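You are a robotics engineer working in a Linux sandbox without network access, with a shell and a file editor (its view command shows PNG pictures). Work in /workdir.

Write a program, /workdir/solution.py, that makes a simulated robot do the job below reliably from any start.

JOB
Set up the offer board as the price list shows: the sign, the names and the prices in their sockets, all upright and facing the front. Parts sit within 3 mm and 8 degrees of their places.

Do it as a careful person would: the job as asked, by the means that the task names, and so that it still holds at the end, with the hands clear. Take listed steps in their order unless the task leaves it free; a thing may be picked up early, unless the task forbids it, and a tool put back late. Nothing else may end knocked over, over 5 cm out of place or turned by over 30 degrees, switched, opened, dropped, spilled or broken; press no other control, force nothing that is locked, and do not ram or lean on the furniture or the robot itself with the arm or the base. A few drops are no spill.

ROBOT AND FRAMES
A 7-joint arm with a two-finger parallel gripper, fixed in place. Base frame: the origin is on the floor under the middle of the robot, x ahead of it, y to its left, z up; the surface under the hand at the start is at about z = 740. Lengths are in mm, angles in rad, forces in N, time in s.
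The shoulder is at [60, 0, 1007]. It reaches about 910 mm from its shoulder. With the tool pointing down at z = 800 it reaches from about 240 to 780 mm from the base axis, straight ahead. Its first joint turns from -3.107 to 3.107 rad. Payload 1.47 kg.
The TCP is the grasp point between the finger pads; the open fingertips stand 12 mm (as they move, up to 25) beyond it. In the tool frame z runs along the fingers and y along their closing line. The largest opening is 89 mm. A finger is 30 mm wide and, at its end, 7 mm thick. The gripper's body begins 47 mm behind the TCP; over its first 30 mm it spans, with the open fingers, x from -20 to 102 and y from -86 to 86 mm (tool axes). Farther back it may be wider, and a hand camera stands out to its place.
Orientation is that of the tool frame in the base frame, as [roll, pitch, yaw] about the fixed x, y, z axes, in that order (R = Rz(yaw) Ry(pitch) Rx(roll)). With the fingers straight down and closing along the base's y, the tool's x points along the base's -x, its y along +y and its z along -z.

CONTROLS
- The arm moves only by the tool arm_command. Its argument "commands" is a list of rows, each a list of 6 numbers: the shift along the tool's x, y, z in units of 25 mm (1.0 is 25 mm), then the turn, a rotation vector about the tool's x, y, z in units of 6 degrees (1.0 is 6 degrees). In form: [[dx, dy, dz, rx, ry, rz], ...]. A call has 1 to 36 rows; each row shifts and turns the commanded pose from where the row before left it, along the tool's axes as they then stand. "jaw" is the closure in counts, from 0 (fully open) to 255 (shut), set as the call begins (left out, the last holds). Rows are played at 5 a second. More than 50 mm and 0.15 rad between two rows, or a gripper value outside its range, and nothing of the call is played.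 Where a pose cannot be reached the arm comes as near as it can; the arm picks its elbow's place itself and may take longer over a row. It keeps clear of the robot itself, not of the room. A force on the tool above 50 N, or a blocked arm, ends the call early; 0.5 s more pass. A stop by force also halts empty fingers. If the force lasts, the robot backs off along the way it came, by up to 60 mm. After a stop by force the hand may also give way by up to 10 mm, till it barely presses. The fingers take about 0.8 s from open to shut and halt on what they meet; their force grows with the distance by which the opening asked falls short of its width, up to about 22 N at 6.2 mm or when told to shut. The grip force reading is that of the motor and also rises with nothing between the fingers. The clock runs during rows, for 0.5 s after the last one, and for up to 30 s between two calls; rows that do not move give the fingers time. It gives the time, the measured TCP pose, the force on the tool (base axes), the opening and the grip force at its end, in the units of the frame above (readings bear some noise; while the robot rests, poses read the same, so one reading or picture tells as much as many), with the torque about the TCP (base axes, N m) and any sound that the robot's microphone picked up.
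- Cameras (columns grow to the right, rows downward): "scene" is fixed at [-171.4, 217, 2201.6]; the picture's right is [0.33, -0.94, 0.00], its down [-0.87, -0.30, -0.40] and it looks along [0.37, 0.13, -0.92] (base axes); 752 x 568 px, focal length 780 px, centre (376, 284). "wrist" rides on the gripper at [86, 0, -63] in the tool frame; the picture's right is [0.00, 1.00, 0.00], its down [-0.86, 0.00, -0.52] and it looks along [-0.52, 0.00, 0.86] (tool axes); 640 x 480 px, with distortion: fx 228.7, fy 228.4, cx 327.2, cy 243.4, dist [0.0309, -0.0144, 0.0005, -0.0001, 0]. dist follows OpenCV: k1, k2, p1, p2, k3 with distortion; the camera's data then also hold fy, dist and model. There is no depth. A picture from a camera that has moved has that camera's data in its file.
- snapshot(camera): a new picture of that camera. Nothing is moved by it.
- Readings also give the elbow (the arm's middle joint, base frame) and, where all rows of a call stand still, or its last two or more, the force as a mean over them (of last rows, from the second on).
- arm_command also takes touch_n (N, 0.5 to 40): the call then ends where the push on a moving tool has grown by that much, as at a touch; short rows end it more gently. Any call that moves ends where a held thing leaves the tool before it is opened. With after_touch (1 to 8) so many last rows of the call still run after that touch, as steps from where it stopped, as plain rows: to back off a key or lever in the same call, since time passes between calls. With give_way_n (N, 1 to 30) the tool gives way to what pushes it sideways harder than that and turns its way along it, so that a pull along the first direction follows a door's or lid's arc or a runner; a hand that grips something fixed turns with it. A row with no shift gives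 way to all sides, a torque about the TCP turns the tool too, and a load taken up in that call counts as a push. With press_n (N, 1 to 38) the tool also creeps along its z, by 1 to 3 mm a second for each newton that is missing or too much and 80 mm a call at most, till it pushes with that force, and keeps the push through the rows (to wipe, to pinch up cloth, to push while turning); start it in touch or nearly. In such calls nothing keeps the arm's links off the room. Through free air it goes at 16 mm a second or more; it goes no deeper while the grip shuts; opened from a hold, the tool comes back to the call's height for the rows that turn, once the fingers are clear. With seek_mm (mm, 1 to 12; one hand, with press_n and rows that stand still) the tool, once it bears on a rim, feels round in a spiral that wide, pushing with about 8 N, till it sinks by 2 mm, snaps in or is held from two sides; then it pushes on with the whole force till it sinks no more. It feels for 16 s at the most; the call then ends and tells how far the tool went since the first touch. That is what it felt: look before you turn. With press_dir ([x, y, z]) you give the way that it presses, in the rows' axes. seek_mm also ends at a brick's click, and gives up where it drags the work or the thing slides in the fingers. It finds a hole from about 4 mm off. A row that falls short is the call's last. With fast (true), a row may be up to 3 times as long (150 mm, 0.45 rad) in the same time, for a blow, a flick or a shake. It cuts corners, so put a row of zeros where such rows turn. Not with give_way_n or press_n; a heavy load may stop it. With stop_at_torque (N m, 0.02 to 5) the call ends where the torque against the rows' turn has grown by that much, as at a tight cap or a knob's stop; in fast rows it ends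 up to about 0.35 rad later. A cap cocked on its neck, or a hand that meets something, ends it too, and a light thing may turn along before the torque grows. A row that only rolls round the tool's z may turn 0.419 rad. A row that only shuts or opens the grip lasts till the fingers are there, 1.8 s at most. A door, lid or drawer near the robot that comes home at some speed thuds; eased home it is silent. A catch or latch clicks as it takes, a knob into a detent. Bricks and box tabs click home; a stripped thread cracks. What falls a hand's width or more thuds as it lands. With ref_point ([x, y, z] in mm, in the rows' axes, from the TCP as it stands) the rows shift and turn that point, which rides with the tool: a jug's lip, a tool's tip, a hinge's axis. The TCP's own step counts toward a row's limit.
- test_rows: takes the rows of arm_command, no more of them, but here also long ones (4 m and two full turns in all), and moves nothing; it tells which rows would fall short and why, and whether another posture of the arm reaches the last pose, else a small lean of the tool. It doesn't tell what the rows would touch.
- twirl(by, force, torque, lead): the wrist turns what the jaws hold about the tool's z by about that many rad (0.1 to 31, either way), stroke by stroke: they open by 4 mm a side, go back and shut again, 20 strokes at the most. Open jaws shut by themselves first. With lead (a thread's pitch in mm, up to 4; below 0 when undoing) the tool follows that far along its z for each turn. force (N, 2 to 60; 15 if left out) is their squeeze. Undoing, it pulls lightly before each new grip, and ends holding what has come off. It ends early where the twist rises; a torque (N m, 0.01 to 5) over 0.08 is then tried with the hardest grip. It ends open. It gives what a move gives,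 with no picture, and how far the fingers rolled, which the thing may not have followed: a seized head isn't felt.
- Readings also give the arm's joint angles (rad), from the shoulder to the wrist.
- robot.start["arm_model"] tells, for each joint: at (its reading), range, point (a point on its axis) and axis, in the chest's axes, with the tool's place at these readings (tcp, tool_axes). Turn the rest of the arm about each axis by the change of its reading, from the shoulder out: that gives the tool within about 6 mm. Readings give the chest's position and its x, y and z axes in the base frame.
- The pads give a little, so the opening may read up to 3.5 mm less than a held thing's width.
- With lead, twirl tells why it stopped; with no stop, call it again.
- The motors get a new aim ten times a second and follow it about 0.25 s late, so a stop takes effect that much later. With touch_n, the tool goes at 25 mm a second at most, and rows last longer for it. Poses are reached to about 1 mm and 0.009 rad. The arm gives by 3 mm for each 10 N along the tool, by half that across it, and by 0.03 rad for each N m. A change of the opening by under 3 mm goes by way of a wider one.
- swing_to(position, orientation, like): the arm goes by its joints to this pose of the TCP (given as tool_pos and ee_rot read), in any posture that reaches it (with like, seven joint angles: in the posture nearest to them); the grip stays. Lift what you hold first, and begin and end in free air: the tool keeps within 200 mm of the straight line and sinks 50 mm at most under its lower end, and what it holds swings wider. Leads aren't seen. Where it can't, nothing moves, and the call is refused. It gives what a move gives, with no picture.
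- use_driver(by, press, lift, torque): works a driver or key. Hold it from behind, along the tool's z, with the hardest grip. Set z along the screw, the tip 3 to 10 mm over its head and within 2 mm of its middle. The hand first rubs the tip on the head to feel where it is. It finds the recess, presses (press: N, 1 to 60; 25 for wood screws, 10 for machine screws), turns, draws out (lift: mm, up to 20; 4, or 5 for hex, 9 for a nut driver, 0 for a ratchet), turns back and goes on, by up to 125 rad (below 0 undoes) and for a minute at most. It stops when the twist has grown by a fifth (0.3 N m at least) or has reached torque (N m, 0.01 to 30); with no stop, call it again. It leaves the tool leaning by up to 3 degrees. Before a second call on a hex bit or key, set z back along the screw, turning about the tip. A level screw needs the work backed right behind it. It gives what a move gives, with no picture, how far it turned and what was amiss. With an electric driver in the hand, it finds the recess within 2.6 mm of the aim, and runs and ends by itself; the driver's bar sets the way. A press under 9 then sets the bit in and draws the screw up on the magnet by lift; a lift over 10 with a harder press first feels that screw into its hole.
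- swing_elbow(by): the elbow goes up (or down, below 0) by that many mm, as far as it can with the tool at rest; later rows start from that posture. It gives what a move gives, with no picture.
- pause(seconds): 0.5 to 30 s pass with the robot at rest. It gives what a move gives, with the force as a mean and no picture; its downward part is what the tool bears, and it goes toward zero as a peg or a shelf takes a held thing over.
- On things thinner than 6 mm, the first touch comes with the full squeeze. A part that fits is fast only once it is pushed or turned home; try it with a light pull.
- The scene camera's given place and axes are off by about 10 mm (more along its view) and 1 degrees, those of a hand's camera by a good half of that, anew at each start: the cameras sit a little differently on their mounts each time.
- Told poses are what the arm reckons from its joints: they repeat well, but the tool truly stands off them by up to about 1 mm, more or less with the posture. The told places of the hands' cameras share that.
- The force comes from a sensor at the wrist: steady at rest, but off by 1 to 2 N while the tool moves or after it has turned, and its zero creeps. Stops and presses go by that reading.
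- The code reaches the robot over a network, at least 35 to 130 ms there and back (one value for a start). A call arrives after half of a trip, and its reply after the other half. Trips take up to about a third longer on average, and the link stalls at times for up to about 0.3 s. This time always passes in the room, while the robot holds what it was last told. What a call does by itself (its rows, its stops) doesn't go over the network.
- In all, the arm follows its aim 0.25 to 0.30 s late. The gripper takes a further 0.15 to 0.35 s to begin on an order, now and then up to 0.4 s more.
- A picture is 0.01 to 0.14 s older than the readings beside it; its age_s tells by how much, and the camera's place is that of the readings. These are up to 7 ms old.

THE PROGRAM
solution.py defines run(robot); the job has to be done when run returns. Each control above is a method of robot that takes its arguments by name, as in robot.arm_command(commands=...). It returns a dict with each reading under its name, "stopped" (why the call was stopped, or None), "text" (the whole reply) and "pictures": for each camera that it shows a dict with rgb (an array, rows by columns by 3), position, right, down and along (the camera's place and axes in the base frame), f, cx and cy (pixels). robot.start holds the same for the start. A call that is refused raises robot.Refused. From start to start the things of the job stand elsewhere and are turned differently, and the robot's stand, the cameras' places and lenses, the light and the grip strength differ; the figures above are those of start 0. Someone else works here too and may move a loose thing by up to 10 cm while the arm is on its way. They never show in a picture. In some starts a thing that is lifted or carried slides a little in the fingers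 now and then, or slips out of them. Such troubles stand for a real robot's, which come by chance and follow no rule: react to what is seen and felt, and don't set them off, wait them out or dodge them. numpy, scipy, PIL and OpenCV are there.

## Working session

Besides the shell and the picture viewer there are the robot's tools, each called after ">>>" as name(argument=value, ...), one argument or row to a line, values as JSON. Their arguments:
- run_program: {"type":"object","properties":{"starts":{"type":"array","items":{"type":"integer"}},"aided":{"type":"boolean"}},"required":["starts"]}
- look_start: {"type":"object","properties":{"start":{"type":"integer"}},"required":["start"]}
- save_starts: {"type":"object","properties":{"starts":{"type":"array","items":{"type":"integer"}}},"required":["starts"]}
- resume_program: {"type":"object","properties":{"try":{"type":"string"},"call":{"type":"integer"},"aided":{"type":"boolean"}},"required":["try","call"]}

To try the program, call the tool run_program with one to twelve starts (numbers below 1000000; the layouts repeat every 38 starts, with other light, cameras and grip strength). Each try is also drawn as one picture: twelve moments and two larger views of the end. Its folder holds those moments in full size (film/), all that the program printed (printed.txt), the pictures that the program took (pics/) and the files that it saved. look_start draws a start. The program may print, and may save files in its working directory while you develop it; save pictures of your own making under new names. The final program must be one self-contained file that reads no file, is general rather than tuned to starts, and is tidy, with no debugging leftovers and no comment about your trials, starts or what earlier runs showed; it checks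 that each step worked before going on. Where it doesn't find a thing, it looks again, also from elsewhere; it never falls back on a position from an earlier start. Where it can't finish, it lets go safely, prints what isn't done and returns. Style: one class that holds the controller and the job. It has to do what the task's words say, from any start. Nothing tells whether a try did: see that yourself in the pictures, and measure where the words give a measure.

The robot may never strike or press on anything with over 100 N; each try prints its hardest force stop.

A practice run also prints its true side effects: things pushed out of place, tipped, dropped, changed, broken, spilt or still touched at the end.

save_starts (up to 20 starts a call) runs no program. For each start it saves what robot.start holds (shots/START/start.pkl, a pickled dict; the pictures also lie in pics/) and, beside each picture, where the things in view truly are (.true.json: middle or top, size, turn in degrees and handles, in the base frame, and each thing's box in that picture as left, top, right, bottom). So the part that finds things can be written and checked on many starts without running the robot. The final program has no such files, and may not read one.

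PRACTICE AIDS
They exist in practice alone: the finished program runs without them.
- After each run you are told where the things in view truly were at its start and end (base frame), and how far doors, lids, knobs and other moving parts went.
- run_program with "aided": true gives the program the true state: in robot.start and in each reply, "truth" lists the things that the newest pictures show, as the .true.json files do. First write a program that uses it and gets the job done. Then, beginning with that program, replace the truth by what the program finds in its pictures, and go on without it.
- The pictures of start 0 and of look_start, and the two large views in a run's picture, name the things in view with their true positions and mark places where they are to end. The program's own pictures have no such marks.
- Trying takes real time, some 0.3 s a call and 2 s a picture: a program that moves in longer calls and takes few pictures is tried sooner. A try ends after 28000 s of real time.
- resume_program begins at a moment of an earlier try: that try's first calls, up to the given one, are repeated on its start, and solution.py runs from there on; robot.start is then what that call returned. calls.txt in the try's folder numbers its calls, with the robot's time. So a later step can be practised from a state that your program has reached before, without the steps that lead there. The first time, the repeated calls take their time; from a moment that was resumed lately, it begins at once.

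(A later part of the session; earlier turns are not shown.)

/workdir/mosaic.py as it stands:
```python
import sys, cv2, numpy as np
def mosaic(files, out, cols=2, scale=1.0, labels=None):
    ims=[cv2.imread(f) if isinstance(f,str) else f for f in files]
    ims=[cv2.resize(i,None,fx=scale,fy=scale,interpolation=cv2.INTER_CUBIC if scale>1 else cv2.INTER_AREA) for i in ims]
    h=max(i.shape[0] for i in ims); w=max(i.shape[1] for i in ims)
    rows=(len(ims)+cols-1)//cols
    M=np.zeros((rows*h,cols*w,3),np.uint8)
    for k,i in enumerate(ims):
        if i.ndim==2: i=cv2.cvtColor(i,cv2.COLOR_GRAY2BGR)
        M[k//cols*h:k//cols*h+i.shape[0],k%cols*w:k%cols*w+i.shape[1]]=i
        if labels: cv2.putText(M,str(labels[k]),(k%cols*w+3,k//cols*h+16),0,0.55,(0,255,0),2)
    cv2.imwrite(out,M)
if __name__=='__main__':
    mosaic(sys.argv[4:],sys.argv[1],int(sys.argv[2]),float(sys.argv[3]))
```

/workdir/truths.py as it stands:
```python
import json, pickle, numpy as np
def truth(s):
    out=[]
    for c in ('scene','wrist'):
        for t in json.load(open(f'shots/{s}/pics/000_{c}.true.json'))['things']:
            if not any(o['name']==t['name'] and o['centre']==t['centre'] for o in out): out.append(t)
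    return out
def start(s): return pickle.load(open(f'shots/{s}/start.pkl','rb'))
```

```bash
cd /workdir && sed -n 721,1010p src/40_job.py; cat build.py dev.py ed.py exp3.py lg.sh
```

```text
        for spot in self.free_spots(part, near):
            spot[2] = self.ground(spot) + abs(axes[2]) @ HALF[part.kind]
            for yaw in heading(spot - SHOULDER) + np.array([0, 180, 45, -135, -45, 135, 90, -90]):
                frame = pose(spot, turn(Z, yaw) @ axes)
                if clearance(frame[None], [(np.eye(4), HALF[part.kind])], obstacles)[0] > 15:
                    yield frame

    def plan(self, part, socket):
        """The next move that brings a part nearer to its socket: into it, or upright, or onto its end, or into the open."""
        kind, goal, grips = part.kind, self.socket_pose(socket), all_grips(part.kind)
        tools = part.pose @ grips.poses
        here = grips.costs + self.resting_costs(kind, part.pose) + differences(backed(tools, 70), self.tool) / 500
        here += sum(2.0 * (differences(tools, miss) < 15) for miss in self.misses)
        there, upright = self.socket_costs(kind, socket), self.resting_costs(kind, np.eye(4))
        stages = [(RESTS[0], there)] + [(axes, upright) for axes in (RESTS[2], RESTS[2].T) if part.pose[2, 2] < 0.5]
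        last_resorts = [(axes, None) for axes in (RESTS[0], RESTS[1].T, RESTS[1], RESTS[2], RESTS[2].T)]
        for skews, choices in itertools.chain(((skews, stages) for skews in SKEWS), ((skews, last_resorts) for skews in SKEWS)):
            for skew in skews if choices is stages else ():
                move = self.first_move(part, self.takes(part, part.pose, here + there, skew), goal)
                if move is not None:
                    move.socket = socket
                    return move
            for (axes, onward), skew in itertools.product(choices, skews):
                between = self.resting_costs(kind, pose(axes=axes))
                takes = list(itertools.islice(self.takes(part, part.pose, here + between, skew), 2))
                for stop in self.stops(part, axes, part.pose[:3, 3]) if takes else ():
                    move = self.first_move(part, takes, stop)
                    if move and onward is not None:
                        again = itertools.islice(self.takes(part, stop, grips.costs + between + onward), 2)
                        move = (self.first_move(part, again, goal) if onward is there else next(again, None)) and move
                    if move:
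                        return move
        raise RuntimeError("there is no way to take it")

    # ------------------------------------------------------------ handling a part

    def approach(self, part, socket):
        """Brings the open hand near a part and gives the move as planned from a fresh look, or None if it is gone."""
        move = self.plan(part, socket)
        for _ in range(3):
            station = backed(move.tool, 70)
            wide = clearance(station[None], hand_boxes(70), self.obstacles())[0] > 6
            self.set_opening(max(move.opening, 70) if wide else move.opening)
            if sum(apart(self.tool, station)) > 25:
                self.travel(station)
            else:
                self.move(station, station)
            self.look()
            if part.label is None or not any(part is other for other in self.parts):
                return None
            move = self.plan(part, socket)
            if sum(apart(self.tool, backed(move.tool, 70))) < 25:
                break
        return move

    def pick(self, part, move):
        station = backed(move.tool, 70)
        if sum(apart(self.tool, station)) > 25:
            self.travel(station)
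        self.set_opening(move.opening)
        self.move(backed(move.tool, 55))
        self.misses.append(move.tool)
        if self.move(move.tool, stride=5, touch_n=6) and apart(self.tool, move.tool)[0] > 2.5:
            self.move(station, stride=15)
            raise RuntimeError("the fingers met something on the way to the part")
        self.set_opening(0)
        self.forget(part)
        self.log("picked", self.reading["grip_width"], move.width)  # DEV
        if abs(self.reading["grip_width"] - move.width + 1.5) > 3.5:
            self.strays.append((part.kind, part.pose[:3, 3]))
            self.set_opening(move.opening)
            self.move(station, stride=15)
            raise RuntimeError("the part is not between the pads")
        self.misses.clear()
        part.in_hand, part.width, part.propped, self.held = np.linalg.inv(move.grip), move.width, False, part
        self.move(shifted(self.tool, 25 * Z), stride=12)

    def check_hold(self, view):
        """Measures how the part lies in the fingers: it may have slid down or turned between the pads."""
        part, image = self.held, shade(view, PLAIN_CHANNELS[self.held.kind])
        closing, pads = abs(part.in_hand[1, :3]), pose(15 * Z)
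        fingers = [(frame, half - 0.8) for frame, half in hand_boxes(part.width + 1, view.tool)[:10]]
        bare = Record(**{**vars(view), "valid": view.framed})
        spread = np.r_[1 - 0.85 * closing, 0.002 + HALF[part.kind].max() / 2500 * closing]
        best = 0.5
        for slide, angle in itertools.product((0, 3, 6, 10, 15), (0, -8, 8, -18, 18)):
            turned = pads @ pose(axes=turn(Y, angle)) @ np.linalg.inv(pads) @ part.in_hand
            start = view.tool @ shifted(turned, -slide * view.tool[2, :3] * (1, 0, 1))
            frame, support, count = fit_pose(start, [bare], [image], lambda _, frame: held_edges(bare, frame, part.kind, fingers),
                                             spread, (4, 3, 2, 1.5))
            merit = support - 0.003 * slide - 0.2 * (angle != 0) / (1 + (part.kind != "digit"))
            if merit > best and count > 12:
                best, in_hand = merit, np.linalg.inv(view.tool) @ frame
        if best > 0.5:
            self.log("  hold", round(best, 2), (in_hand - part.in_hand)[:3, 3], round(apart(in_hand, part.in_hand)[1], 1))  # DEV
            part.in_hand = in_hand
        else:  # DEV
            self.log("  hold UNSEEN")  # DEV

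    def holding(self, frame, rise=0.0):
        """The tool's pose that holds the part so far above a pose."""
        return shifted(frame, rise * Z) @ np.linalg.inv(self.held.in_hand)

    def height_over(self, target):
        return (self.tool @ self.held.in_hand - target)[2, 3]

    def line_up(self, socket):
        """Holds the part above its socket. Gives its pose when seated, as the last picture shows the board."""
        for _ in range(4):
            self.travel(self.holding(self.socket_pose(socket), 70), descend=False)
            view = self.look()
            self.check_hold(view)
            if view.board is None:
                view = self.overview()
                self.travel(self.holding(self.socket_pose(socket), 70), descend=False)
            seat = self.socket_pose(socket, view.board)
            if not self.fits(self.holding(seat)[None], np.array([self.held.width + 4]), self.obstacles(), 0)[0]:
                raise RuntimeError("the part cannot be set in as it is held")
            self.log("  line up", step_between(self.tool, self.holding(seat)) * [1, 1, 1, 57, 57, 57])  # DEV
            if np.linalg.norm((self.holding(seat) - self.tool)[:2, 3]) < 40:
                return seat
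        raise RuntimeError("the part could not be lined up with its socket")

    def lower(self, target, rim):
        """Lowers the held part onto a target, the last of the way by touch."""
        above = self.holding(target, max(self.height_over(target), rim + 22))
        self.move(above, self.holding(target, rim + 22), stride=20)
        if not self.move(self.holding(target, rim + 5), stride=5, touch_n=5):
            self.move(self.holding(target, -5), stride=2.5, touch_n=7)
        self.log("  lowered", round(self.height_over(target), 1), step_between(self.holding(target), self.tool)[:2])  # DEV

    def probe(self, socket, seat):
        """Where the part bears on the rim, looks again and feels for the opening round about. Tells whether it went in."""
        depth, view = SOCKETS[socket][4], self.look(kinds=())
        self.check_hold(view)
        if apart(seat, self.socket_pose(socket))[0] > 5:
            return False
        seat, tried = self.socket_pose(socket, view.board), [self.tool]
        for x, y in PROBES:
            aim = seat @ pose((x, y, 0))
            if not SEATED < self.height_over(seat) < depth + 5:
                break
            if all(np.linalg.norm((self.holding(aim) - tool)[:2, 3]) > 0.8 for tool in tried):
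                self.move(shifted(self.tool, 3 * Z), self.holding(aim, depth + 3), self.holding(aim, depth + 3))
                self.move(self.holding(aim, -5), stride=2.5, touch_n=7)
                self.log("  probed", x, y, round(self.height_over(seat), 1))  # DEV
        return self.height_over(seat) <= SEATED

    def release(self):
        part, self.held = self.held, None
        part.pose, part.distance = levelled(self.tool @ part.in_hand), 300
        self.parts.append(part)
        self.set_opening(part.width + 8)
        self.move(backed(self.tool, 30), backed(self.tool, 70), stride=15)
        return part

    def insert(self, socket):
        """Sets the held part into its socket, lets go and looks whether it sits there."""
        for _ in range(2):
            seat = self.line_up(socket)
            self.lower(seat, SOCKETS[socket][4])
            if self.height_over(seat) < 2 or self.probe(socket, seat):
                part = self.release()
                self.seat(part, socket)
                if (self.shows(self.look(), part) or 0) < 0.87:
                    self.doubt(part)
                return
            self.move(shifted(self.tool, 15 * Z), stride=12)
        raise RuntimeError("the part does not go into its socket")

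    def seat(self, part, socket):
        part.socket, part.pose = socket, self.socket_pose(socket)

    def doubt(self, part):
        """Finds out afresh how a part lies that was thought to be seated."""
        self.forget(part)
        self.set_opening(max(self.opening, 40))
        if not self.pinpoint(part.kind, part.pose[:3, 3]):
            self.strays.append((part.kind, part.pose[:3, 3]))

    def stand_down(self, target):
        """Stands the held part on the table or in a tray."""
        self.travel(self.holding(target, 25), descend=False)
        self.check_hold(self.look())
        self.lower(target, 0)
        self.release()

    def put_down(self):
        """Stands the held part on a free place, whichever way up the grip allows."""
        part = self.held
        for axes in (RESTS[0], RESTS[2], RESTS[2].T, RESTS[1].T, RESTS[1]):
            for stop in self.stops(part, axes, self.tool[:3, 3]):
                if self.fits(self.holding(stop)[None], np.array([part.width + 8]), self.obstacles())[0]:
                    return self.stand_down(stop)
        raise RuntimeError("there is no place to put the part down")

    def serve(self, socket):
        """Makes one move towards filling a socket."""
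        part = self.find(SOCKETS[socket][0], self.wanted[socket])
        self.log("serve", socket, part.label, self.show(part.pose))  # DEV
        corners = CORNERS * HALF[part.kind]
        if abs(apply(part.pose, corners) - apply(self.socket_pose(socket), corners)).max() < SEATED:
            return self.seat(part, socket)
        move = self.approach(part, socket)
        if move is None:
            return
        self.log("move", self.show(move.tool), "open", round(move.opening), "to", move.socket,  # DEV
                 self.show(move.target) if move.socket is None else "", "grip", move.grip[:3, 3])  # DEV
        self.pick(part, move)
        if move.socket is None:
            self.stand_down(move.target)
        else:
            self.insert(socket)

    def recover(self):
        """After a mishap: rises, puts down what is still held, and looks at what lies below."""
        below = np.r_[self.tool[:2, 3], self.table_z]
        if self.held is None:
            self.set_opening(max(self.opening, 12))
        self.move(shifted(self.tool, 30 * Z), stride=15)
        if self.held is not None:
            self.put_down()
        elif not self.strays:
            self.look_at(below, Z, 300)

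    def fill(self, socket):
        for _ in range(10):
            if self.seated(socket):
                return
            try:
                if self.held is not None:
                    self.put_down()
                self.serve(socket)
            except LookupError as trouble:
                self.log("NOT FOUND", traceback.format_exc()[-300:])  # DEV
                return print(f"'{self.wanted[socket]}': {trouble}")
            except Exception as mishap:
                print(f"'{self.wanted[socket]}': {mishap}")
                self.log("MISHAP", mishap, self.show(self.tool), "" if type(mishap) is RuntimeError else traceback.format_exc())  # DEV
                with contextlib.suppress(RuntimeError, self.robot.Refused):
                    self.recover()

    def inspect(self):
        """Looks the board over from the front; a part that does not show in its socket is looked at closely."""
        self.set_opening(OPEN)
        self.overview()
        views = [self.look_at(apply(self.board, (x, -20, 70)), self.board[:3, :3] @ (0, -0.5, 1), 230) for x in (-60, 60)]
        for part in [part for part in self.parts if part.socket is not None]:
            if max(self.shows(view, part) or 0 for view in views) < 0.75:
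                self.doubt(part)

    def let_go(self):
        """Leaves the hand empty and well above the table."""
        with contextlib.suppress(RuntimeError, self.robot.Refused):
            if self.held is not None:
                self.put_down()
        with contextlib.suppress(RuntimeError, self.robot.Refused):
            if self.held is not None:
                self.move(shifted(self.tool, (self.table_z - self.tool[2, 3]) * Z), stride=5, touch_n=5)
                self.release()
            self.move(shifted(self.tool, max(self.table_z + 230 - self.tool[2, 3], 0) * Z), stride=20)

    def run(self):
        sockets = range(len(SOCKETS))
        try:
            self.survey()
            for _ in range(3):
                for socket in sockets:
                    self.fill(socket)
                self.inspect()
                if all(map(self.seated, sockets)):
                    break
        except Exception as mishap:
            self.log("FATAL", traceback.format_exc())  # DEV
            print(f"The job cannot go on: {mishap}")
        self.let_go()
        missing = [self.wanted[socket] or f"socket {socket + 1}" for socket in sockets if not self.seated(socket)]
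        print(f"Not done: {', '.join(missing)}" if missing else "The offer board is set up.")


def run(robot):
    OfferBoardJob(robot).run()
import glob,sys,re
src=''.join(open(f).read() for f in sorted(glob.glob('/workdir/src/*.py')))
if len(sys.argv)>1 and sys.argv[1]=='final': src=''.join(l for l in src.splitlines(True) if not l.rstrip().endswith('# DEV'))
else: src+=open('/workdir/dev.py').read()
if len(sys.argv)>2:
    src+='\n'+open(sys.argv[2]).read()
    import pickle
    R=[]
    for a in sys.argv[3:]:
        run,pic=a.split(':'); calls=pickle.load(open(f'/workdir/runs/{run}/calls.pkl','rb'))[1]
        i=[i for i,c in enumerate(calls) if c[0]=='snapshot'][int(pic)-1]
        while 'tool_pos' not in calls[i][2]: i-=1
        R.append((run,int(pic),{k:calls[i][2][k] for k in ('time','tool_pos')})); print('resume',run,'at call',i+1)
    if R: src+='\nRESUME=%r\n'%R
open('/workdir/solution.py','w').write(src)
compile(src,'solution.py','exec')


# ---- practice only
import copy, pickle, time, traceback
np.set_printoptions(precision=1, suppress=True, linewidth=200)
def _show(frame):
    a = frame[:3, :3]
    return "[%.0f %.0f %.0f|yaw %.0f up %.2f %.2f %.2f]" % (*frame[:3, 3], heading(a[:, 0]) if abs(a[2, 0]) < .97 else heading(a[:, 1]) - 90, *a[2])
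class _Spy:
    def __init__(s, robot): s.r = robot; s.start = robot.start; s.Refused = robot.Refused; s.calls = []; s.out = open('log.txt', 'w', buffering=1); s.time = 0; s.pic = 0
    def __getattr__(s, name):
        def call(**k):
            r = getattr(s.r, name)(**k)
            keep = {a: b for a, b in r.items() if a != 'pictures' or name == 'snapshot'}
            if name == 'snapshot':
                s.pic += 1
                keep['pictures'] = {c: {**p, 'rgb': cv2.imencode('.png', p['rgb'])[1]} for c, p in r['pictures'].items()}
                print('-- picture', s.pic, 'call', len(s.calls) + 1, 't', s.time, file=s.out)
            s.calls.append((name, k, keep)); s.time = r.get('time', s.time)
            if r.get('stopped') and 'touch_n' not in k and 'seek_mm' not in k: print('STOPPED', name, r['stopped'], file=s.out)
            if 'would fall short' in r: print('SHORT', r['would fall short'], file=s.out)
            extra = [l for l in r.get('text', '').split('\n') if 'sound' in l or 'heard' in l]
            if extra: print('SOUND', extra, file=s.out)
            return r
        return call
def run(robot):
    spy = _Spy(robot)
    OfferBoardJob.log = lambda self, *a: print(*a, file=spy.out)
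    OfferBoardJob.show = staticmethod(_show)
    states = [None]
    def keep(self):
        states.append(copy.deepcopy({k: v for k, v in vars(self).items() if k not in ('robot', 'views', 'reading')}))
    OfferBoardJob.keep_state = keep
    t = time.process_time()
    try:
        job = OfferBoardJob(spy)
        if 'RESUME' in globals():
            def miss(entry):
                r = entry[2]
                return abs(r['time'] - robot.start['time']) / 10 + np.abs(np.subtract(r['tool_pos'], robot.start['tool_pos'])).sum()
            name, picture, _ = min(RESUME, key=miss)
            folder = '/workdir/runs/%s/' % name
            spy.start = pickle.load(open(folder + 'calls.pkl', 'rb'))[0]
            vars(job).update(pickle.load(open(folder + 'states.pkl', 'rb'))[picture])
        globals().get('experiment', OfferBoardJob.run)(job)
    except Exception:
        print(traceback.format_exc()[-700:]); print(traceback.format_exc(), file=spy.out)
    print('cpu %.0f s, robot %.0f s, %d pictures' % (time.process_time() - t, spy.time, spy.pic))
    pickle.dump(({a: b for a, b in spy.start.items() if a != 'pictures'}, spy.calls), open('calls.pkl', 'wb'))
    pickle.dump(states, open('states.pkl', 'wb'))
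def sub(f,a,b):
    s=open(f).read(); assert s.count(a)==1,(f,a,s.count(a)); open(f,'w').write(s.replace(a,b))
def between(f,a,b,new):
    s=open(f).read(); i=s.index(a); j=s.index(b,i); open(f,'w').write(s[:i]+new+s[j:])
J='src/40_job.py'
def experiment(J):
    """drops each part once on its way"""
    rng = np.random.default_rng(int(J.reading['tool_pos'][0] * 10)); done = set(); insert = OfferBoardJob.insert
    def dropping(self, socket):
        if socket not in done and rng.random() < DROP:
            done.add(socket)
            self.travel(self.holding(self.socket_pose(socket), 70), descend=False)
            off = np.r_[rng.normal(0, rng.choice([1.5, 6, 25]), 2), 0]
            if np.linalg.norm(off) < 8: off[2] = -rng.uniform(0, self.height_over(self.socket_pose(socket)) - 30)
            self.move(shifted(self.tool, off), shifted(self.tool, off))
            self.log('TEST DROP', off)
            self.opening = self.held.width + 5
            self.reading = self.robot.arm_command(commands=[[0.0] * 6] * 4, jaw=int((OPEN - self.opening) / .347))
            self.strays.append((self.held.kind, self.tool[:3, 3])); self.held = None
            raise RuntimeError('test drop')
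        insert(self, socket)
    OfferBoardJob.insert = dropping
    J.run()
DROP = 0.7
#!/bin/bash
grep -v "^  new\|^  gone\|^calibrate\|^  board [0-9]\|^furn\|^  File\|^    \|^Traceback\|^$" runs/$1/log.txt | awk '/^-- picture/{printf "[%s] ",$3; next}{print}' | cut -c1-${3:-170} | tail -n ${2:-20}
```

```bash
cd /workdir && python build.py && ls runs | tail -20 && df -h /workdir | tail -1 && free -m
```

```text
006_start21
006_start28
006_start32
006_start37
007_start0
007_start13
007_start14
007_start3
008_start3
009_start0
009_start13
009_start14
009_start19
009_start25
009_start3
009_start37
009_start7
010_start0
011_start0
012_start0
/dev/vda        252G  2.3G   79G   3% /
               total        used        free      shared  buff/cache   available
Mem:            3984         297        3767          13          87        3687
Swap:              0           0           0
```

>>> run_program(
  starts=[3,37,13,14,19,25],
  aided=true,
)

```text
start 3: the program ran to its end; ended at 475 s after 289 calls; force stops 0; side effects: none; picture: runs/013_start3/film.png
truly, at the start (base frame, mm): offer board middle [414.0, 400.0, 798.0], turned -45.0 degrees; offer sign middle [220.0, 619.0, 772.0], turned 103.0 degrees; soy sauce name block middle [226.0, 348.0, 758.0], turned -106.0 degrees; number seven block middle [446.0, 567.0, 758.0], turned 63.0 degrees; number nine block middle [322.0, 210.0, 758.0], turned 159.0 degrees; number five block middle [594.0, 16.0, 762.0], turned -41.0 degrees; oyster sauce name block middle [69.0, 432.0, 758.0], turned -72.0 degrees; number five block middle [237.0, 270.0, 758.0], turned -47.0 degrees; number eight block middle [603.0, 360.0, 758.0], turned 137.0 degrees; number zero block middle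 [479.0, 38.0, 758.0], turned -87.0 degrees; sugar name block middle [313.0, 696.0, 758.0], turned 126.0 degrees; number three block middle [292.0, 253.0, 758.0], turned 8.0 degrees; number six block middle [342.0, 287.0, 758.0], turned -29.0 degrees; number zero block middle [393.0, 145.0, 758.0], turned 9.0 degrees; number two block middle [516.0, 127.0, 762.0], turned -65.0 degrees; number tray middle [583.0, 152.0, 746.0], turned -45.0 degrees
truly, at the end (base frame, mm): offer board middle [414.0, 400.0, 798.0], turned -45.0 degrees; offer sign middle [475.0, 460.0, 874.0], turned -45.0 degrees; soy sauce name block middle [387.0, 476.0, 831.0], turned -45.0 degrees; number seven block middle [447.0, 416.0, 831.0], turned -45.0 degrees; number nine block middle [484.0, 379.0, 831.0], turned -45.0 degrees; number five block middle [511.0, 351.0, 831.0], turned -45.0 degrees; oyster sauce name block middle [345.0, 435.0, 799.0], turned -45.0 degrees; number five block middle [406.0, 374.0, 799.0], turned -45.0 degrees; number eight block middle [442.0, 338.0, 799.0], turned -45.0 degrees; number zero block middle [472.0, 310.0, 799.0], turned -45.0 degrees; sugar name block middle [305.0, 394.0, 767.0], turned -45.0 degrees; number three block middle [365.0, 333.0, 767.0], turned -45.0 degrees; number six block middle [402.0, 297.0, 767.0], turned -45.0 degrees; number zero block middle [429.0, 269.0, 767.0], turned -45.0 degrees; number two block middle [516.0, 127.0, 762.0], turned -65.0 degrees; name tray middle [187.0, 569.0, 746.0], turned -45.0 degrees
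The offer board is set up.
cpu 23 s, robot 475 s, 56 pictures

start 37: the program ran to its end; ended at 489 s after 300 calls; force stops 0; side effects: none; picture: runs/013_start37/film.png
truly, at the start (base frame, mm): offer board middle [471.0, 427.0, 798.0], turned -44.0 degrees; offer sign middle [289.0, 677.0, 772.0], turned -42.0 degrees; soy sauce name block middle [355.0, 765.0, 758.0], turned 118.0 degrees; number seven block middle [277.0, 330.0, 758.0], turned -179.0 degrees; number nine block middle [743.0, -48.0, 758.0], turned 105.0 degrees; number five block middle [837.0, 79.0, 758.0], turned -30.0 degrees; oyster sauce name block middle [112.0, 560.0, 762.0], turned -52.0 degrees; number five block middle [466.0, 117.0, 758.0], turned 82.0 degrees; number eight block middle [703.0, 334.0, 758.0], turned -98.0 degrees; number zero block middle [353.0, 252.0, 758.0], turned 76.0 degrees; sugar name block middle [186.0, 630.0, 762.0], turned -43.0 degrees; number three block middle [790.0, 7.0, 758.0], turned 69.0 degrees; number six block middle [404.0, 263.0, 758.0], turned -47.0 degrees; number zero block middle [531.0, 58.0, 758.0], turned -10.0 degrees; name tray middle [216.0, 597.0, 746.0], turned -42.0 degrees; vinegar name block middle [158.0, 578.0, 762.0], turned -48.0 degrees
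truly, at the end (base frame, mm): offer board middle [471.0, 427.0, 798.0], turned -44.0 degrees; offer sign middle [531.0, 491.0, 874.0], turned -44.0 degrees; soy sauce name block middle [442.0, 504.0, 831.0], turned -44.0 degrees; number seven block middle [504.0, 444.0, 831.0], turned -44.0 degrees; number nine block middle [541.0, 408.0, 831.0], turned -44.0 degrees; number five block middle [570.0, 381.0, 831.0], turned -44.0 degrees; oyster sauce name block middle [401.0, 462.0, 799.0], turned -44.0 degrees; number five block middle [463.0, 403.0, 799.0], turned -44.0 degrees; number eight block middle [501.0, 367.0, 799.0], turned -44.0 degrees; number zero block middle [490.0, 298.0, 767.0], turned -44.0 degrees; sugar name block middle [361.0, 420.0, 767.0], turned -44.0 degrees; number three block middle [424.0, 361.0, 767.0], turned -44.0 degrees; number six block middle [461.0, 324.0, 767.0], turned -44.0 degrees; number zero block middle [530.0, 339.0, 799.0], turned -44.0 degrees; number two block middle [552.0, 163.0, 762.0], turned -65.0 degrees; number tray middle [619.0, 187.0, 746.0], turned -45.0 degrees
The offer board is set up.
cpu 26 s, robot 489 s, 58 pictures

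start 13: the program ran to its end; ended at 549 s after 323 calls; force stops 0; side effects: none; picture: runs/013_start13/film.png
truly, at the start (base frame, mm): offer board middle [389.0, 434.0, 798.0], turned -43.0 degrees; offer sign middle [228.0, 681.0, 772.0], turned -45.0 degrees; soy sauce name block middle [156.0, 654.0, 762.0], turned -24.0 degrees; number seven block middle [479.0, 33.0, 758.0], turned -85.0 degrees; number nine block middle [616.0, -53.0, 758.0], turned 155.0 degrees; number five block middle [324.0, 187.0, 758.0], turned -163.0 degrees; oyster sauce name block middle [57.0, 442.0, 749.0], turned 110.0 degrees; number five block middle [258.0, 358.0, 758.0], turned -111.0 degrees; number eight block middle [448.0, 97.0, 758.0], turned -171.0 degrees; number zero block middle [577.0, 105.0, 762.0], turned 66.0 degrees; sugar name block middle [182.0, 403.0, 758.0], turned 148.0 degrees; number three block middle [677.0, 403.0, 758.0], turned -63.0 degrees; number six block middle [335.0, 288.0, 758.0], turned 119.0 degrees; number zero block middle [695.0, 108.0, 758.0], turned 164.0 degrees; number two block middle [481.0, 163.0, 762.0], turned -65.0 degrees; number one block middle [569.0, 166.0, 762.0], turned -45.0 degrees
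truly, at the end (base frame, mm): offer board middle [389.0, 434.0, 798.0], turned -43.0 degrees; offer sign middle [449.0, 496.0, 874.0], turned -43.0 degrees; soy sauce name block middle [359.0, 510.0, 831.0], turned -43.0 degrees; number seven block middle [421.0, 451.0, 831.0], turned -43.0 degrees; number nine block middle [460.0, 415.0, 831.0], turned -43.0 degrees; number five block middle [488.0, 388.0, 831.0], turned -43.0 degrees; oyster sauce name block middle [320.0, 467.0, 799.0], turned -43.0 degrees; number five block middle [382.0, 409.0, 799.0], turned -43.0 degrees; number eight block middle [421.0, 373.0, 799.0], turned -44.0 degrees; number zero block middle [409.0, 304.0, 767.0], turned -44.0 degrees; sugar name block middle [280.0, 425.0, 767.0], turned -44.0 degrees; number three block middle [343.0, 367.0, 767.0], turned -43.0 degrees; number six block middle [379.0, 331.0, 767.0], turned -43.0 degrees; number zero block middle [448.0, 346.0, 799.0], turned -43.0 degrees; number two block middle [481.0, 163.0, 762.0], turned -65.0 degrees; name tray middle [152.0, 605.0, 746.0], turned -45.0 degrees
The offer board is set up.
cpu 27 s, robot 548 s, 60 pictures

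start 14: the program ran to its end; ended at 877 s after 525 calls; force stops 0; side effects: none; picture: runs/013_start14/film.png
truly, at the start (base frame, mm): offer board middle [334.0, 420.0, 798.0], turned -46.0 degrees; offer sign middle [193.0, 646.0, 772.0], turned -45.0 degrees; soy sauce name block middle [142.0, 350.0, 758.0], turned -163.0 degrees; number seven block middle [260.0, 212.0, 758.0], turned 133.0 degrees; number nine block middle [585.0, 288.0, 758.0], turned -169.0 degrees; number five block middle [535.0, 45.0, 762.0], turned 37.0 degrees; oyster sauce name block middle [231.0, 280.0, 758.0], turned 21.0 degrees; number five block middle [633.0, 17.0, 758.0], turned 61.0 degrees; number eight block middle [571.0, 83.0, 762.0], turned -94.0 degrees; number zero block middle [359.0, 214.0, 749.0], turned -135.0 degrees; sugar name block middle [88.0, 655.0, 762.0], turned -131.0 degrees; number three block middle [386.0, 70.0, 758.0], turned 172.0 degrees; number six block middle [487.0, -6.0, 758.0], turned 141.0 degrees; number zero block middle [524.0, -84.0, 758.0], turned -106.0 degrees; number two block middle [445.0, 127.0, 762.0], turned -65.0 degrees; number one block middle [534.0, 131.0, 762.0], turned -45.0 degrees
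truly, at the end (base frame, mm): offer board middle [334.0, 420.0, 798.0], turned -46.0 degrees; offer sign middle [396.0, 480.0, 874.0], turned -46.0 degrees; soy sauce name block middle [306.0, 497.0, 831.0], turned -46.0 degrees; number seven block middle [367.0, 436.0, 831.0], turned -46.0 degrees; number nine block middle [403.0, 398.0, 831.0], turned -46.0 degrees; number five block middle [325.0, 395.0, 799.0], turned -45.0 degrees; oyster sauce name block middle [265.0, 457.0, 799.0], turned -46.0 degrees; number five block middle [432.0, 369.0, 831.0], turned -46.0 degrees; number eight block middle [361.0, 358.0, 799.0], turned -46.0 degrees; number zero block middle [390.0, 330.0, 799.0], turned -46.0 degrees; sugar name block middle [224.0, 417.0, 767.0], turned -46.0 degrees; number three block middle [284.0, 354.0, 767.0], turned -46.0 degrees; number six block middle [320.0, 317.0, 767.0], turned -46.0 degrees; number zero block middle [349.0, 288.0, 767.0], turned -46.0 degrees; number two block middle [445.0, 127.0, 762.0], turned -65.0 degrees; number tray middle [513.0, 152.0, 746.0], turned -45.0 degrees
'OYSTER SAUCE': the part slipped out of the fingers
'SPECIAL OFFER': it was not found
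'SPECIAL OFFER': it was not found
Not done: 5, SPECIAL OFFER
cpu 46 s, robot 876 s, 121 pictures

start 19: the program ran to its end; ended at 923 s after 538 calls; force stops 0; side effects: none; picture: runs/013_start19/film.png
truly, at the start (base frame, mm): offer board middle [471.0, 515.0, 798.0], turned -141.0 degrees; offer sign middle [264.0, 716.0, 772.0], turned -45.0 degrees; soy sauce name block middle [86.0, 495.0, 758.0], turned 150.0 degrees; number seven block middle [680.0, 15.0, 758.0], turned 159.0 degrees; number nine block middle [414.0, 327.0, 758.0], turned 148.0 degrees; number five block middle [426.0, 149.0, 758.0], turned -25.0 degrees; oyster sauce name block middle [100.0, 740.0, 749.0], turned 45.0 degrees; number five block middle [629.0, 296.0, 762.0], turned 89.0 degrees; number eight block middle [391.0, 269.0, 758.0], turned -176.0 degrees; number zero block middle [354.0, 299.0, 758.0], turned -100.0 degrees; sugar name block middle [293.0, 790.0, 758.0], turned -32.0 degrees; number three block middle [742.0, 25.0, 758.0], turned 0.0 degrees; number six block middle [542.0, 46.0, 758.0], turned 9.0 degrees; number zero block middle [658.0, 149.0, 762.0], turned 108.0 degrees; number two block middle [516.0, 198.0, 762.0], turned -65.0 degrees; number one block middle [605.0, 202.0, 762.0], turned -45.0 degrees
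truly, at the end (base frame, mm): offer board middle [471.0, 515.0, 798.0], turned -141.0 degrees; offer sign middle [526.0, 448.0, 874.0], turned -141.0 degrees; soy sauce name block middle [550.0, 535.0, 831.0], turned -141.0 degrees; number seven block middle [484.0, 480.0, 831.0], turned -141.0 degrees; number nine block middle [444.0, 447.0, 831.0], turned -141.0 degrees; number five block middle [412.0, 421.0, 831.0], turned -141.0 degrees; oyster sauce name block middle [513.0, 579.0, 799.0], turned -141.0 degrees; number five block middle [447.0, 526.0, 799.0], turned -141.0 degrees; number eight block middle [407.0, 493.0, 799.0], turned -141.0 degrees; number zero block middle [339.0, 512.0, 767.0], turned -141.0 degrees; sugar name block middle [477.0, 625.0, 767.0], turned -141.0 degrees; number three block middle [410.0, 571.0, 767.0], turned -140.0 degrees; number six block middle [370.0, 537.0, 767.0], turned -141.0 degrees; number zero block middle [376.0, 467.0, 799.0], turned -141.0 degrees; name tray middle [187.0, 640.0, 746.0], turned -45.0 degrees; vinegar name block middle [129.0, 624.0, 762.0], turned -51.0 degrees
'SPECIAL OFFER': it was not found
'SPECIAL OFFER': it was not found
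Not done: SPECIAL OFFER
cpu 59 s, robot 923 s, 124 pictures

start 25: the program ran to its end; ended at 535 s after 304 calls; force stops 0; side effects: none; picture: runs/013_start25/film.png
truly, at the start (base frame, mm): offer board middle [366.0, 371.0, 798.0], turned -43.0 degrees; offer sign middle [228.0, 610.0, 772.0], turned -45.0 degrees; soy sauce name block middle [191.0, 472.0, 762.0], turned -113.0 degrees; number seven block middle [463.0, -16.0, 758.0], turned -61.0 degrees; number nine block middle [592.0, 131.0, 762.0], turned -171.0 degrees; number five block middle [725.0, -81.0, 758.0], turned -145.0 degrees; oyster sauce name block middle [189.0, 303.0, 758.0], turned 164.0 degrees; number five block middle [245.0, 198.0, 758.0], turned 136.0 degrees; number eight block middle [318.0, 88.0, 758.0], turned 143.0 degrees; number zero block middle [740.0, -23.0, 758.0], turned 77.0 degrees; sugar name block middle [121.0, 592.0, 762.0], turned -136.0 degrees; number three block middle [643.0, -108.0, 758.0], turned -166.0 degrees; number six block middle [324.0, 160.0, 758.0], turned 150.0 degrees; number zero block middle [390.0, 71.0, 758.0], turned -110.0 degrees; number two block middle [481.0, 92.0, 762.0], turned -65.0 degrees; number one block middle [569.0, 95.0, 762.0], turned -45.0 degrees
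truly, at the end (base frame, mm): offer board middle [366.0, 371.0, 798.0], turned -43.0 degrees; offer sign middle [426.0, 434.0, 874.0], turned -43.0 degrees; soy sauce name block middle [336.0, 447.0, 831.0], turned -43.0 degrees; number seven block middle [399.0, 388.0, 831.0], turned -43.0 degrees; number nine block middle [436.0, 352.0, 831.0], turned -43.0 degrees; number five block middle [466.0, 325.0, 831.0], turned -43.0 degrees; oyster sauce name block middle [296.0, 405.0, 799.0], turned -43.0 degrees; number five block middle [358.0, 346.0, 799.0], turned -43.0 degrees; number eight block middle [396.0, 311.0, 799.0], turned -43.0 degrees; number zero block middle [426.0, 282.0, 799.0], turned -43.0 degrees; sugar name block middle [256.0, 363.0, 767.0], turned -43.0 degrees; number three block middle [318.0, 304.0, 767.0], turned -43.0 degrees; number six block middle [356.0, 268.0, 767.0], turned -43.0 degrees; number zero block middle [386.0, 241.0, 767.0], turned -43.0 degrees; number two block middle [481.0, 92.0, 762.0], turned -65.0 degrees; number tray middle [548.0, 117.0, 746.0], turned -45.0 degrees
The offer board is set up.
cpu 25 s, robot 535 s, 58 pictures
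```

```bash
cd /workdir && grep -n "MISHAP\|pinpoint\|NOT FOUND\|probed\|UNSEEN\|UNTANGLE" runs/013_*/log.txt | cut -c1-170; ./lg.sh 013_start14 95 | head -75
```

```text
runs/013_start13/log.txt:207:  hold UNSEEN
runs/013_start14/log.txt:93:  probed 1.7 0.0 0.4
runs/013_start14/log.txt:102:MISHAP the part slipped out of the fingers [230 280 806|yaw 21 up 0.00 -0.00 -1.00] 
runs/013_start14/log.txt:269:  pinpoint sign [394 480 874|yaw -46 up 0.00 -0.01 1.00] 0.92 0.51
runs/013_start14/log.txt:316:  pinpoint sign [331 744 776|yaw -47 up -0.01 0.40 0.92] 0.72 0.19
runs/013_start14/log.txt:331:NOT FOUND le "solution.py", line 1733, in fill
runs/013_start14/log.txt:376:  pinpoint digit [430 369 831|yaw 134 up 0.00 0.01 1.00] 0.96 0.53
runs/013_start14/log.txt:401:NOT FOUND le "solution.py", line 1733, in fill
runs/013_start14/log.txt:446:  pinpoint digit [430 369 831|yaw -45 up 0.00 0.01 -1.00] 0.97 0.53
runs/013_start19/log.txt:103:  hold UNSEEN
runs/013_start19/log.txt:126:  probed 1.7 0.0 0.4
runs/013_start19/log.txt:227:  probed 0.0 0.0 -1.7
runs/013_start19/log.txt:271:  pinpoint sign [525 448 874|yaw -141 up -0.00 -0.01 -1.00] 0.9 0.5
runs/013_start19/log.txt:299:  pinpoint sign [428 847 841|yaw 60 up -0.99 0.06 -0.08] 0.4 -0.02
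runs/013_start19/log.txt:316:NOT FOUND le "solution.py", line 1733, in fill
runs/013_start19/log.txt:363:  pinpoint sign [464 833 777|yaw 49 up -0.68 0.03 0.73] 0.39 -0.02
runs/013_start19/log.txt:382:  pinpoint sign [526 448 874|yaw -141 up -0.00 -0.02 -1.00] 0.93 0.52
runs/013_start19/log.txt:408:NOT FOUND le "solution.py", line 1733, in fill
runs/013_start25/log.txt:75:  probed 0.0 0.0 -0.0
runs/013_start3/log.txt:143:  probed 0.0 0.0 0.5
runs/013_start37/log.txt:78:  probed 0.0 0.0 0.2
runs/013_start37/log.txt:118:  probed 0.0 0.0 -0.5
  shows 8 0.0 0
  shows 8 1.0 32
  shows 0 0.0 0
  shows 0 0.93 37
  shows SOY SAUCE 1.0 40
  shows SOY SAUCE 0.97 40
  shows 7 1.0 2
  shows 7 0.97 37
  shows 9 0.0 0
  shows 9 1.0 32
  shows 5 0.0 0
  shows 5 0.95 37
  shows SPECIAL OFFER 0.0 0
  shows SPECIAL OFFER 0.86 7
[64] [65]   board searched None
[66]   board searched None
  pinpoint sign [394 480 874|yaw -46 up 0.00 -0.01 1.00] 0.92 0.51
examine sign [394 480 874|yaw -46 up 0.00 -0.01 1.00] 1
[67]   shows None 0.86 38
examine sign [394 480 874|yaw -45 up 0.00 -0.01 1.00] 2
[68]   shows None 0.96 48
examine sign [394 480 874|yaw -45 up 0.00 -0.01 1.00] 3
[69]   shows None 0.94 43
examine sign [394 480 874|yaw -45 up 0.00 -0.01 1.00] 4
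[70]   shows None 0.98 48
examine sign [393 481 874|yaw -45 up 0.00 -0.01 1.00] 5
[71]   board searched None
  shows None 0.89 48
examine sign [393 481 874|yaw -45 up 0.00 -0.01 1.00] 6
[72]   shows None 0.75 39
[73] [74]   shows None 0.88 45
[75] [76] [77] [78] [79] [80] [81] [82] [83] [84] [85] [86] [87] [88]   pinpoint sign [331 744 776|yaw -47 up -0.01 0.40 0.92] 0.72 0.19
examine sign [331 744 776|yaw -47 up -0.01 0.40 0.92] 1
[89] examine sign [331 744 776|yaw -47 up -0.01 0.40 0.92] 2
[90] examine sign [331 744 776|yaw -47 up -0.01 0.40 0.92] 3
[91] examine sign [331 744 776|yaw -47 up -0.01 0.40 0.92] 4
[92] examine sign [331 744 776|yaw -47 up -0.01 0.40 0.92] 5
[93] examine sign [331 744 776|yaw -47 up -0.01 0.40 0.92] 6
[94] [95] NOT FOUND le "solution.py", line 1733, in fill
LookupError: it was not found
[96] [97] [98]   shows SUGAR 0.94 40
  shows SUGAR 0.89 39
  shows 3 0.94 37
  shows 3 0.82 37
  shows 6 0.87 37
  shows 6 1.0 32
  shows 0 0.91 35
  shows 0 0.85 37
  shows OYSTER SAUCE 1.0 40
  shows OYSTER SAUCE 0.98 45
  shows 5 0.95 37
  shows 5 0.96 37
  shows 8 0.91 37
  shows 8 1.0 32
  shows 0 0.97 35
  shows 0 0.94 37
  shows SOY SAUCE 1.0 37
  shows SOY SAUCE 0.96 45
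  shows 7 0.95 22
  shows 7 0.97 37
  shows 9 1.0 11
  shows 9 1.0 21
  shows 5 1.0 7
  shows 5 0.0 0
[99] [100] [101]   pinpoint digit [430 369 831|yaw 134 up 0.00 0.01 1.00] 0.96 0.53
serve 11 5 [430 369 831|yaw -46 up -0.00 -0.01 1.00]
[102] [103]   shows None 0.87 48
[104] [105] [106] [107] [108] [109] [110] [111] [112] [113] [114]   shows None 0.98 48
[115] NOT FOUND le "solution.py", line 1733, in fill
LookupError: it was not found
[116] [117] [118]   shows SUGAR 0.95 41
  shows SUGAR 0.93 38
  shows 3 0.88 37
  shows 3 0.81 37
  shows 6 0.85 37
```

```bash
cd /workdir && cat off.py pv.py; grep -h "shows" runs/013_*/log.txt | awk '{print $(NF-1)}' | sort -n | head -40 | tr '\n' ' '
```

```text
import glob, pickle, time, sys, types, json
import numpy as np
np.set_printoptions(precision=2,suppress=True,linewidth=200)
src=''.join(open(f).read() for f in sorted(glob.glob('/workdir/src/*.py')))
open('/workdir/job.py','w').write(src)
from job import *
import job, traceback; job.traceback=traceback
from truths import *
from mosaic import mosaic
def show(frame):
    a = frame[:3, :3]
    return "[%.0f %.0f %.0f|yaw %.0f up %.2f %.2f %.2f]" % (*frame[:3, 3], heading(a[:, 0]) if abs(a[2, 0]) < .97 else heading(a[:, 1]) - 90, *a[2])
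OfferBoardJob.show=staticmethod(show); OfferBoardJob.log=lambda s,*a: print(*a) if getattr(s,'verbose',0) else None
OfferBoardJob.keep_state=lambda s: None
def tool_of(r): return pose(r['tool_pos'],Rotation.from_euler('xyz',r['ee_rot']).as_matrix())
def load(st,run='005'):
    L=pickle.load(open(f'/workdir/runs/{run}_start{st}/log.pkl','rb'))
    J=OfferBoardJob(types.SimpleNamespace(start=start(st%38)))
    for t,r,s in L:
        if 'wrist' not in s['pictures'] or r is None: continue
        v=make_view(s['pictures']['wrist'],tool_of(r),r['grip_width']); v.tag=t; v.truth=s.get('truth'); J.aim_view(v); J.views.append(v)
    J.wood=wood_tint(J.views[1])
    for v in J.views: v.wood=wood_tint(v,J.wood)
    return J
def true_board(v):
    t=[t for t in v.truth if t['name']=='offer board'][0]; return np.array([*t['centre'][:2],t['yaw']])
def xyy(b): return np.array([b[0,3],b[1,3],heading(b[:3,0])])
SETS=(25,22,6,19,7,18,14,3)
ALL=SETS+(13,15,21,28,32,37)
def loadc(st):
    J=load(st,"005" if st in SETS else "006"); J.mount,J.board,J.table_z=pickle.load(open(f'/workdir/tmp/cal{st}.pkl','rb')); J.calibrated=True
    for v in J.views: J.aim_view(v)
    return J
WORD=dict(zip('zero one two three four five six seven eight nine'.split(),'0123456789'))
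def true_parts(st,v=None):
    """upright parts etc. from the union of start truth and the view's truth"""
    T=list(v.truth) if v is not None else []
    out=[]
    for t in T:
        n=t['name']
        if 'block' in n or 'sign' in n:
            kind='sign' if 'sign' in n else 'name' if 'name' in n else 'digit'
            label='SPECIAL OFFER' if kind=='sign' else n.replace(' name block','').upper() if kind=='name' else WORD[n.split()[1]]
            out.append(Record(kind=kind,label=label,tilt=t['tilt'],pose=level_pose(*t['centre'],t['yaw']),raw=t))
    return out
def true_thing(v,name):
    for t in v.truth:
        if t['name']==name: return t
def draw_box(im,v,frame,half,col,scale=1,org=(0,0)):
    P=(project(v,apply(frame,CORNERS*half))-org+.5)*scale-.5
    for i in range(8):
        for b in (1,2,4):
            if not i&b: cv2.line(im,tuple(np.round(P[i]*16).clip(-1e6,1e6).astype(int)),tuple(np.round(P[i|b]*16).clip(-1e6,1e6).astype(int)),col,1,cv2.LINE_AA,4)
def crop(v,point,r=40,scale=4,img=None):
    c=project(v,np.array(point)).round().astype(int)-r
    src=v.rgb[...,::-1] if img is None else cv2.cvtColor((img*255).clip(0,255).astype(np.uint8),cv2.COLOR_GRAY2BGR)
    im=cv2.warpAffine(np.ascontiguousarray(src),np.float32([[1,0,-c[0]],[0,1,-c[1]]]),(2*r,2*r))
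    return cv2.resize(im,None,fx=scale,fy=scale,interpolation=cv2.INTER_CUBIC),c
def replay_views(run):
    st,calls=pickle.load(open(f'/workdir/runs/{run}/calls.pkl','rb')); r=st; V=[None]
    for i,(name,k,rep) in enumerate(calls):
        if 'tool_pos' in rep: r=rep
        if name=='snapshot':
            p=dict(list(rep['pictures'].values())[0]); p['rgb']=cv2.imdecode(p['rgb'],1)
            v=make_view(p,tool_of(r),r['grip_width']); v.truth=rep.get('truth'); v.call=i+1; v.reading=r; V.append(v)
    return st,calls,V
def gam(v,g=.75): return (255*(v.rgb[...,::-1]/255.)**g).astype(np.uint8)
class Replay:
    class Refused(Exception): pass
    def __init__(s, run):
        s.start, s.calls = pickle.load(open(f'/workdir/runs/{run}/calls.pkl','rb')); s.i = 0
    def __getattr__(s, name):
        def call(**k):
            n, kk, r = s.calls[s.i]; s.i += 1
            assert n == name, (n, name, s.i)
            if name == 'snapshot':
                r = {**r, 'pictures': {c: {**p, 'rgb': cv2.imdecode(p['rgb'], 1)} for c, p in r['pictures'].items()}}
            return r
        return call
def job_at(run, k, cache={}):
    """the job as it stood when picture k was taken, and that view (with maps)"""
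    if run not in cache:
        cache.clear(); cache[run]=replay_views(run)+(pickle.load(open(f'/workdir/runs/{run}/states.pkl','rb')),)
    st,calls,V,S=cache[run]
    import copy
    J=OfferBoardJob(types.SimpleNamespace(start=st)); vars(J).update(copy.deepcopy(S[k])); v=copy.copy(V[k]); J.reading=v.reading; J.aim_view(v)
    if J.wood is not None: v.maps=colours(v,wood_tint(v,J.wood))
    return J,v
def states(run): return pickle.load(open(f'/workdir/runs/{run}/states.pkl','rb'))
from off import *
run=sys.argv[1]; st,calls,V=replay_views(run); ks=[int(a) for a in sys.argv[2:]]
mosaic([gam(V[k]) for k in ks],'tmp/a.png',min(3,len(ks)) if len(ks)!=4 else 2,1.0 if len(ks)>4 or len(ks)==3 else 1.3,ks)
0.0 0.0 0.0 0.0 0.0 0.0 0.0 0.0 0.0 0.0 0.0 0.0 0.0 0.0 0.0 0.0 0.0 0.0 0.0 0.0 0.0 0.0 0.0 0.0 0.16 0.41 0.62 0.7 0.71 0.75 0.8 0.81 0.81 0.81 0.82 0.82 0.82 0.82 0.83 0.83 
```

```bash
cd /workdir && python pv.py 013_start14 62 63 64 65 67 68
```

```text
(no output)
```

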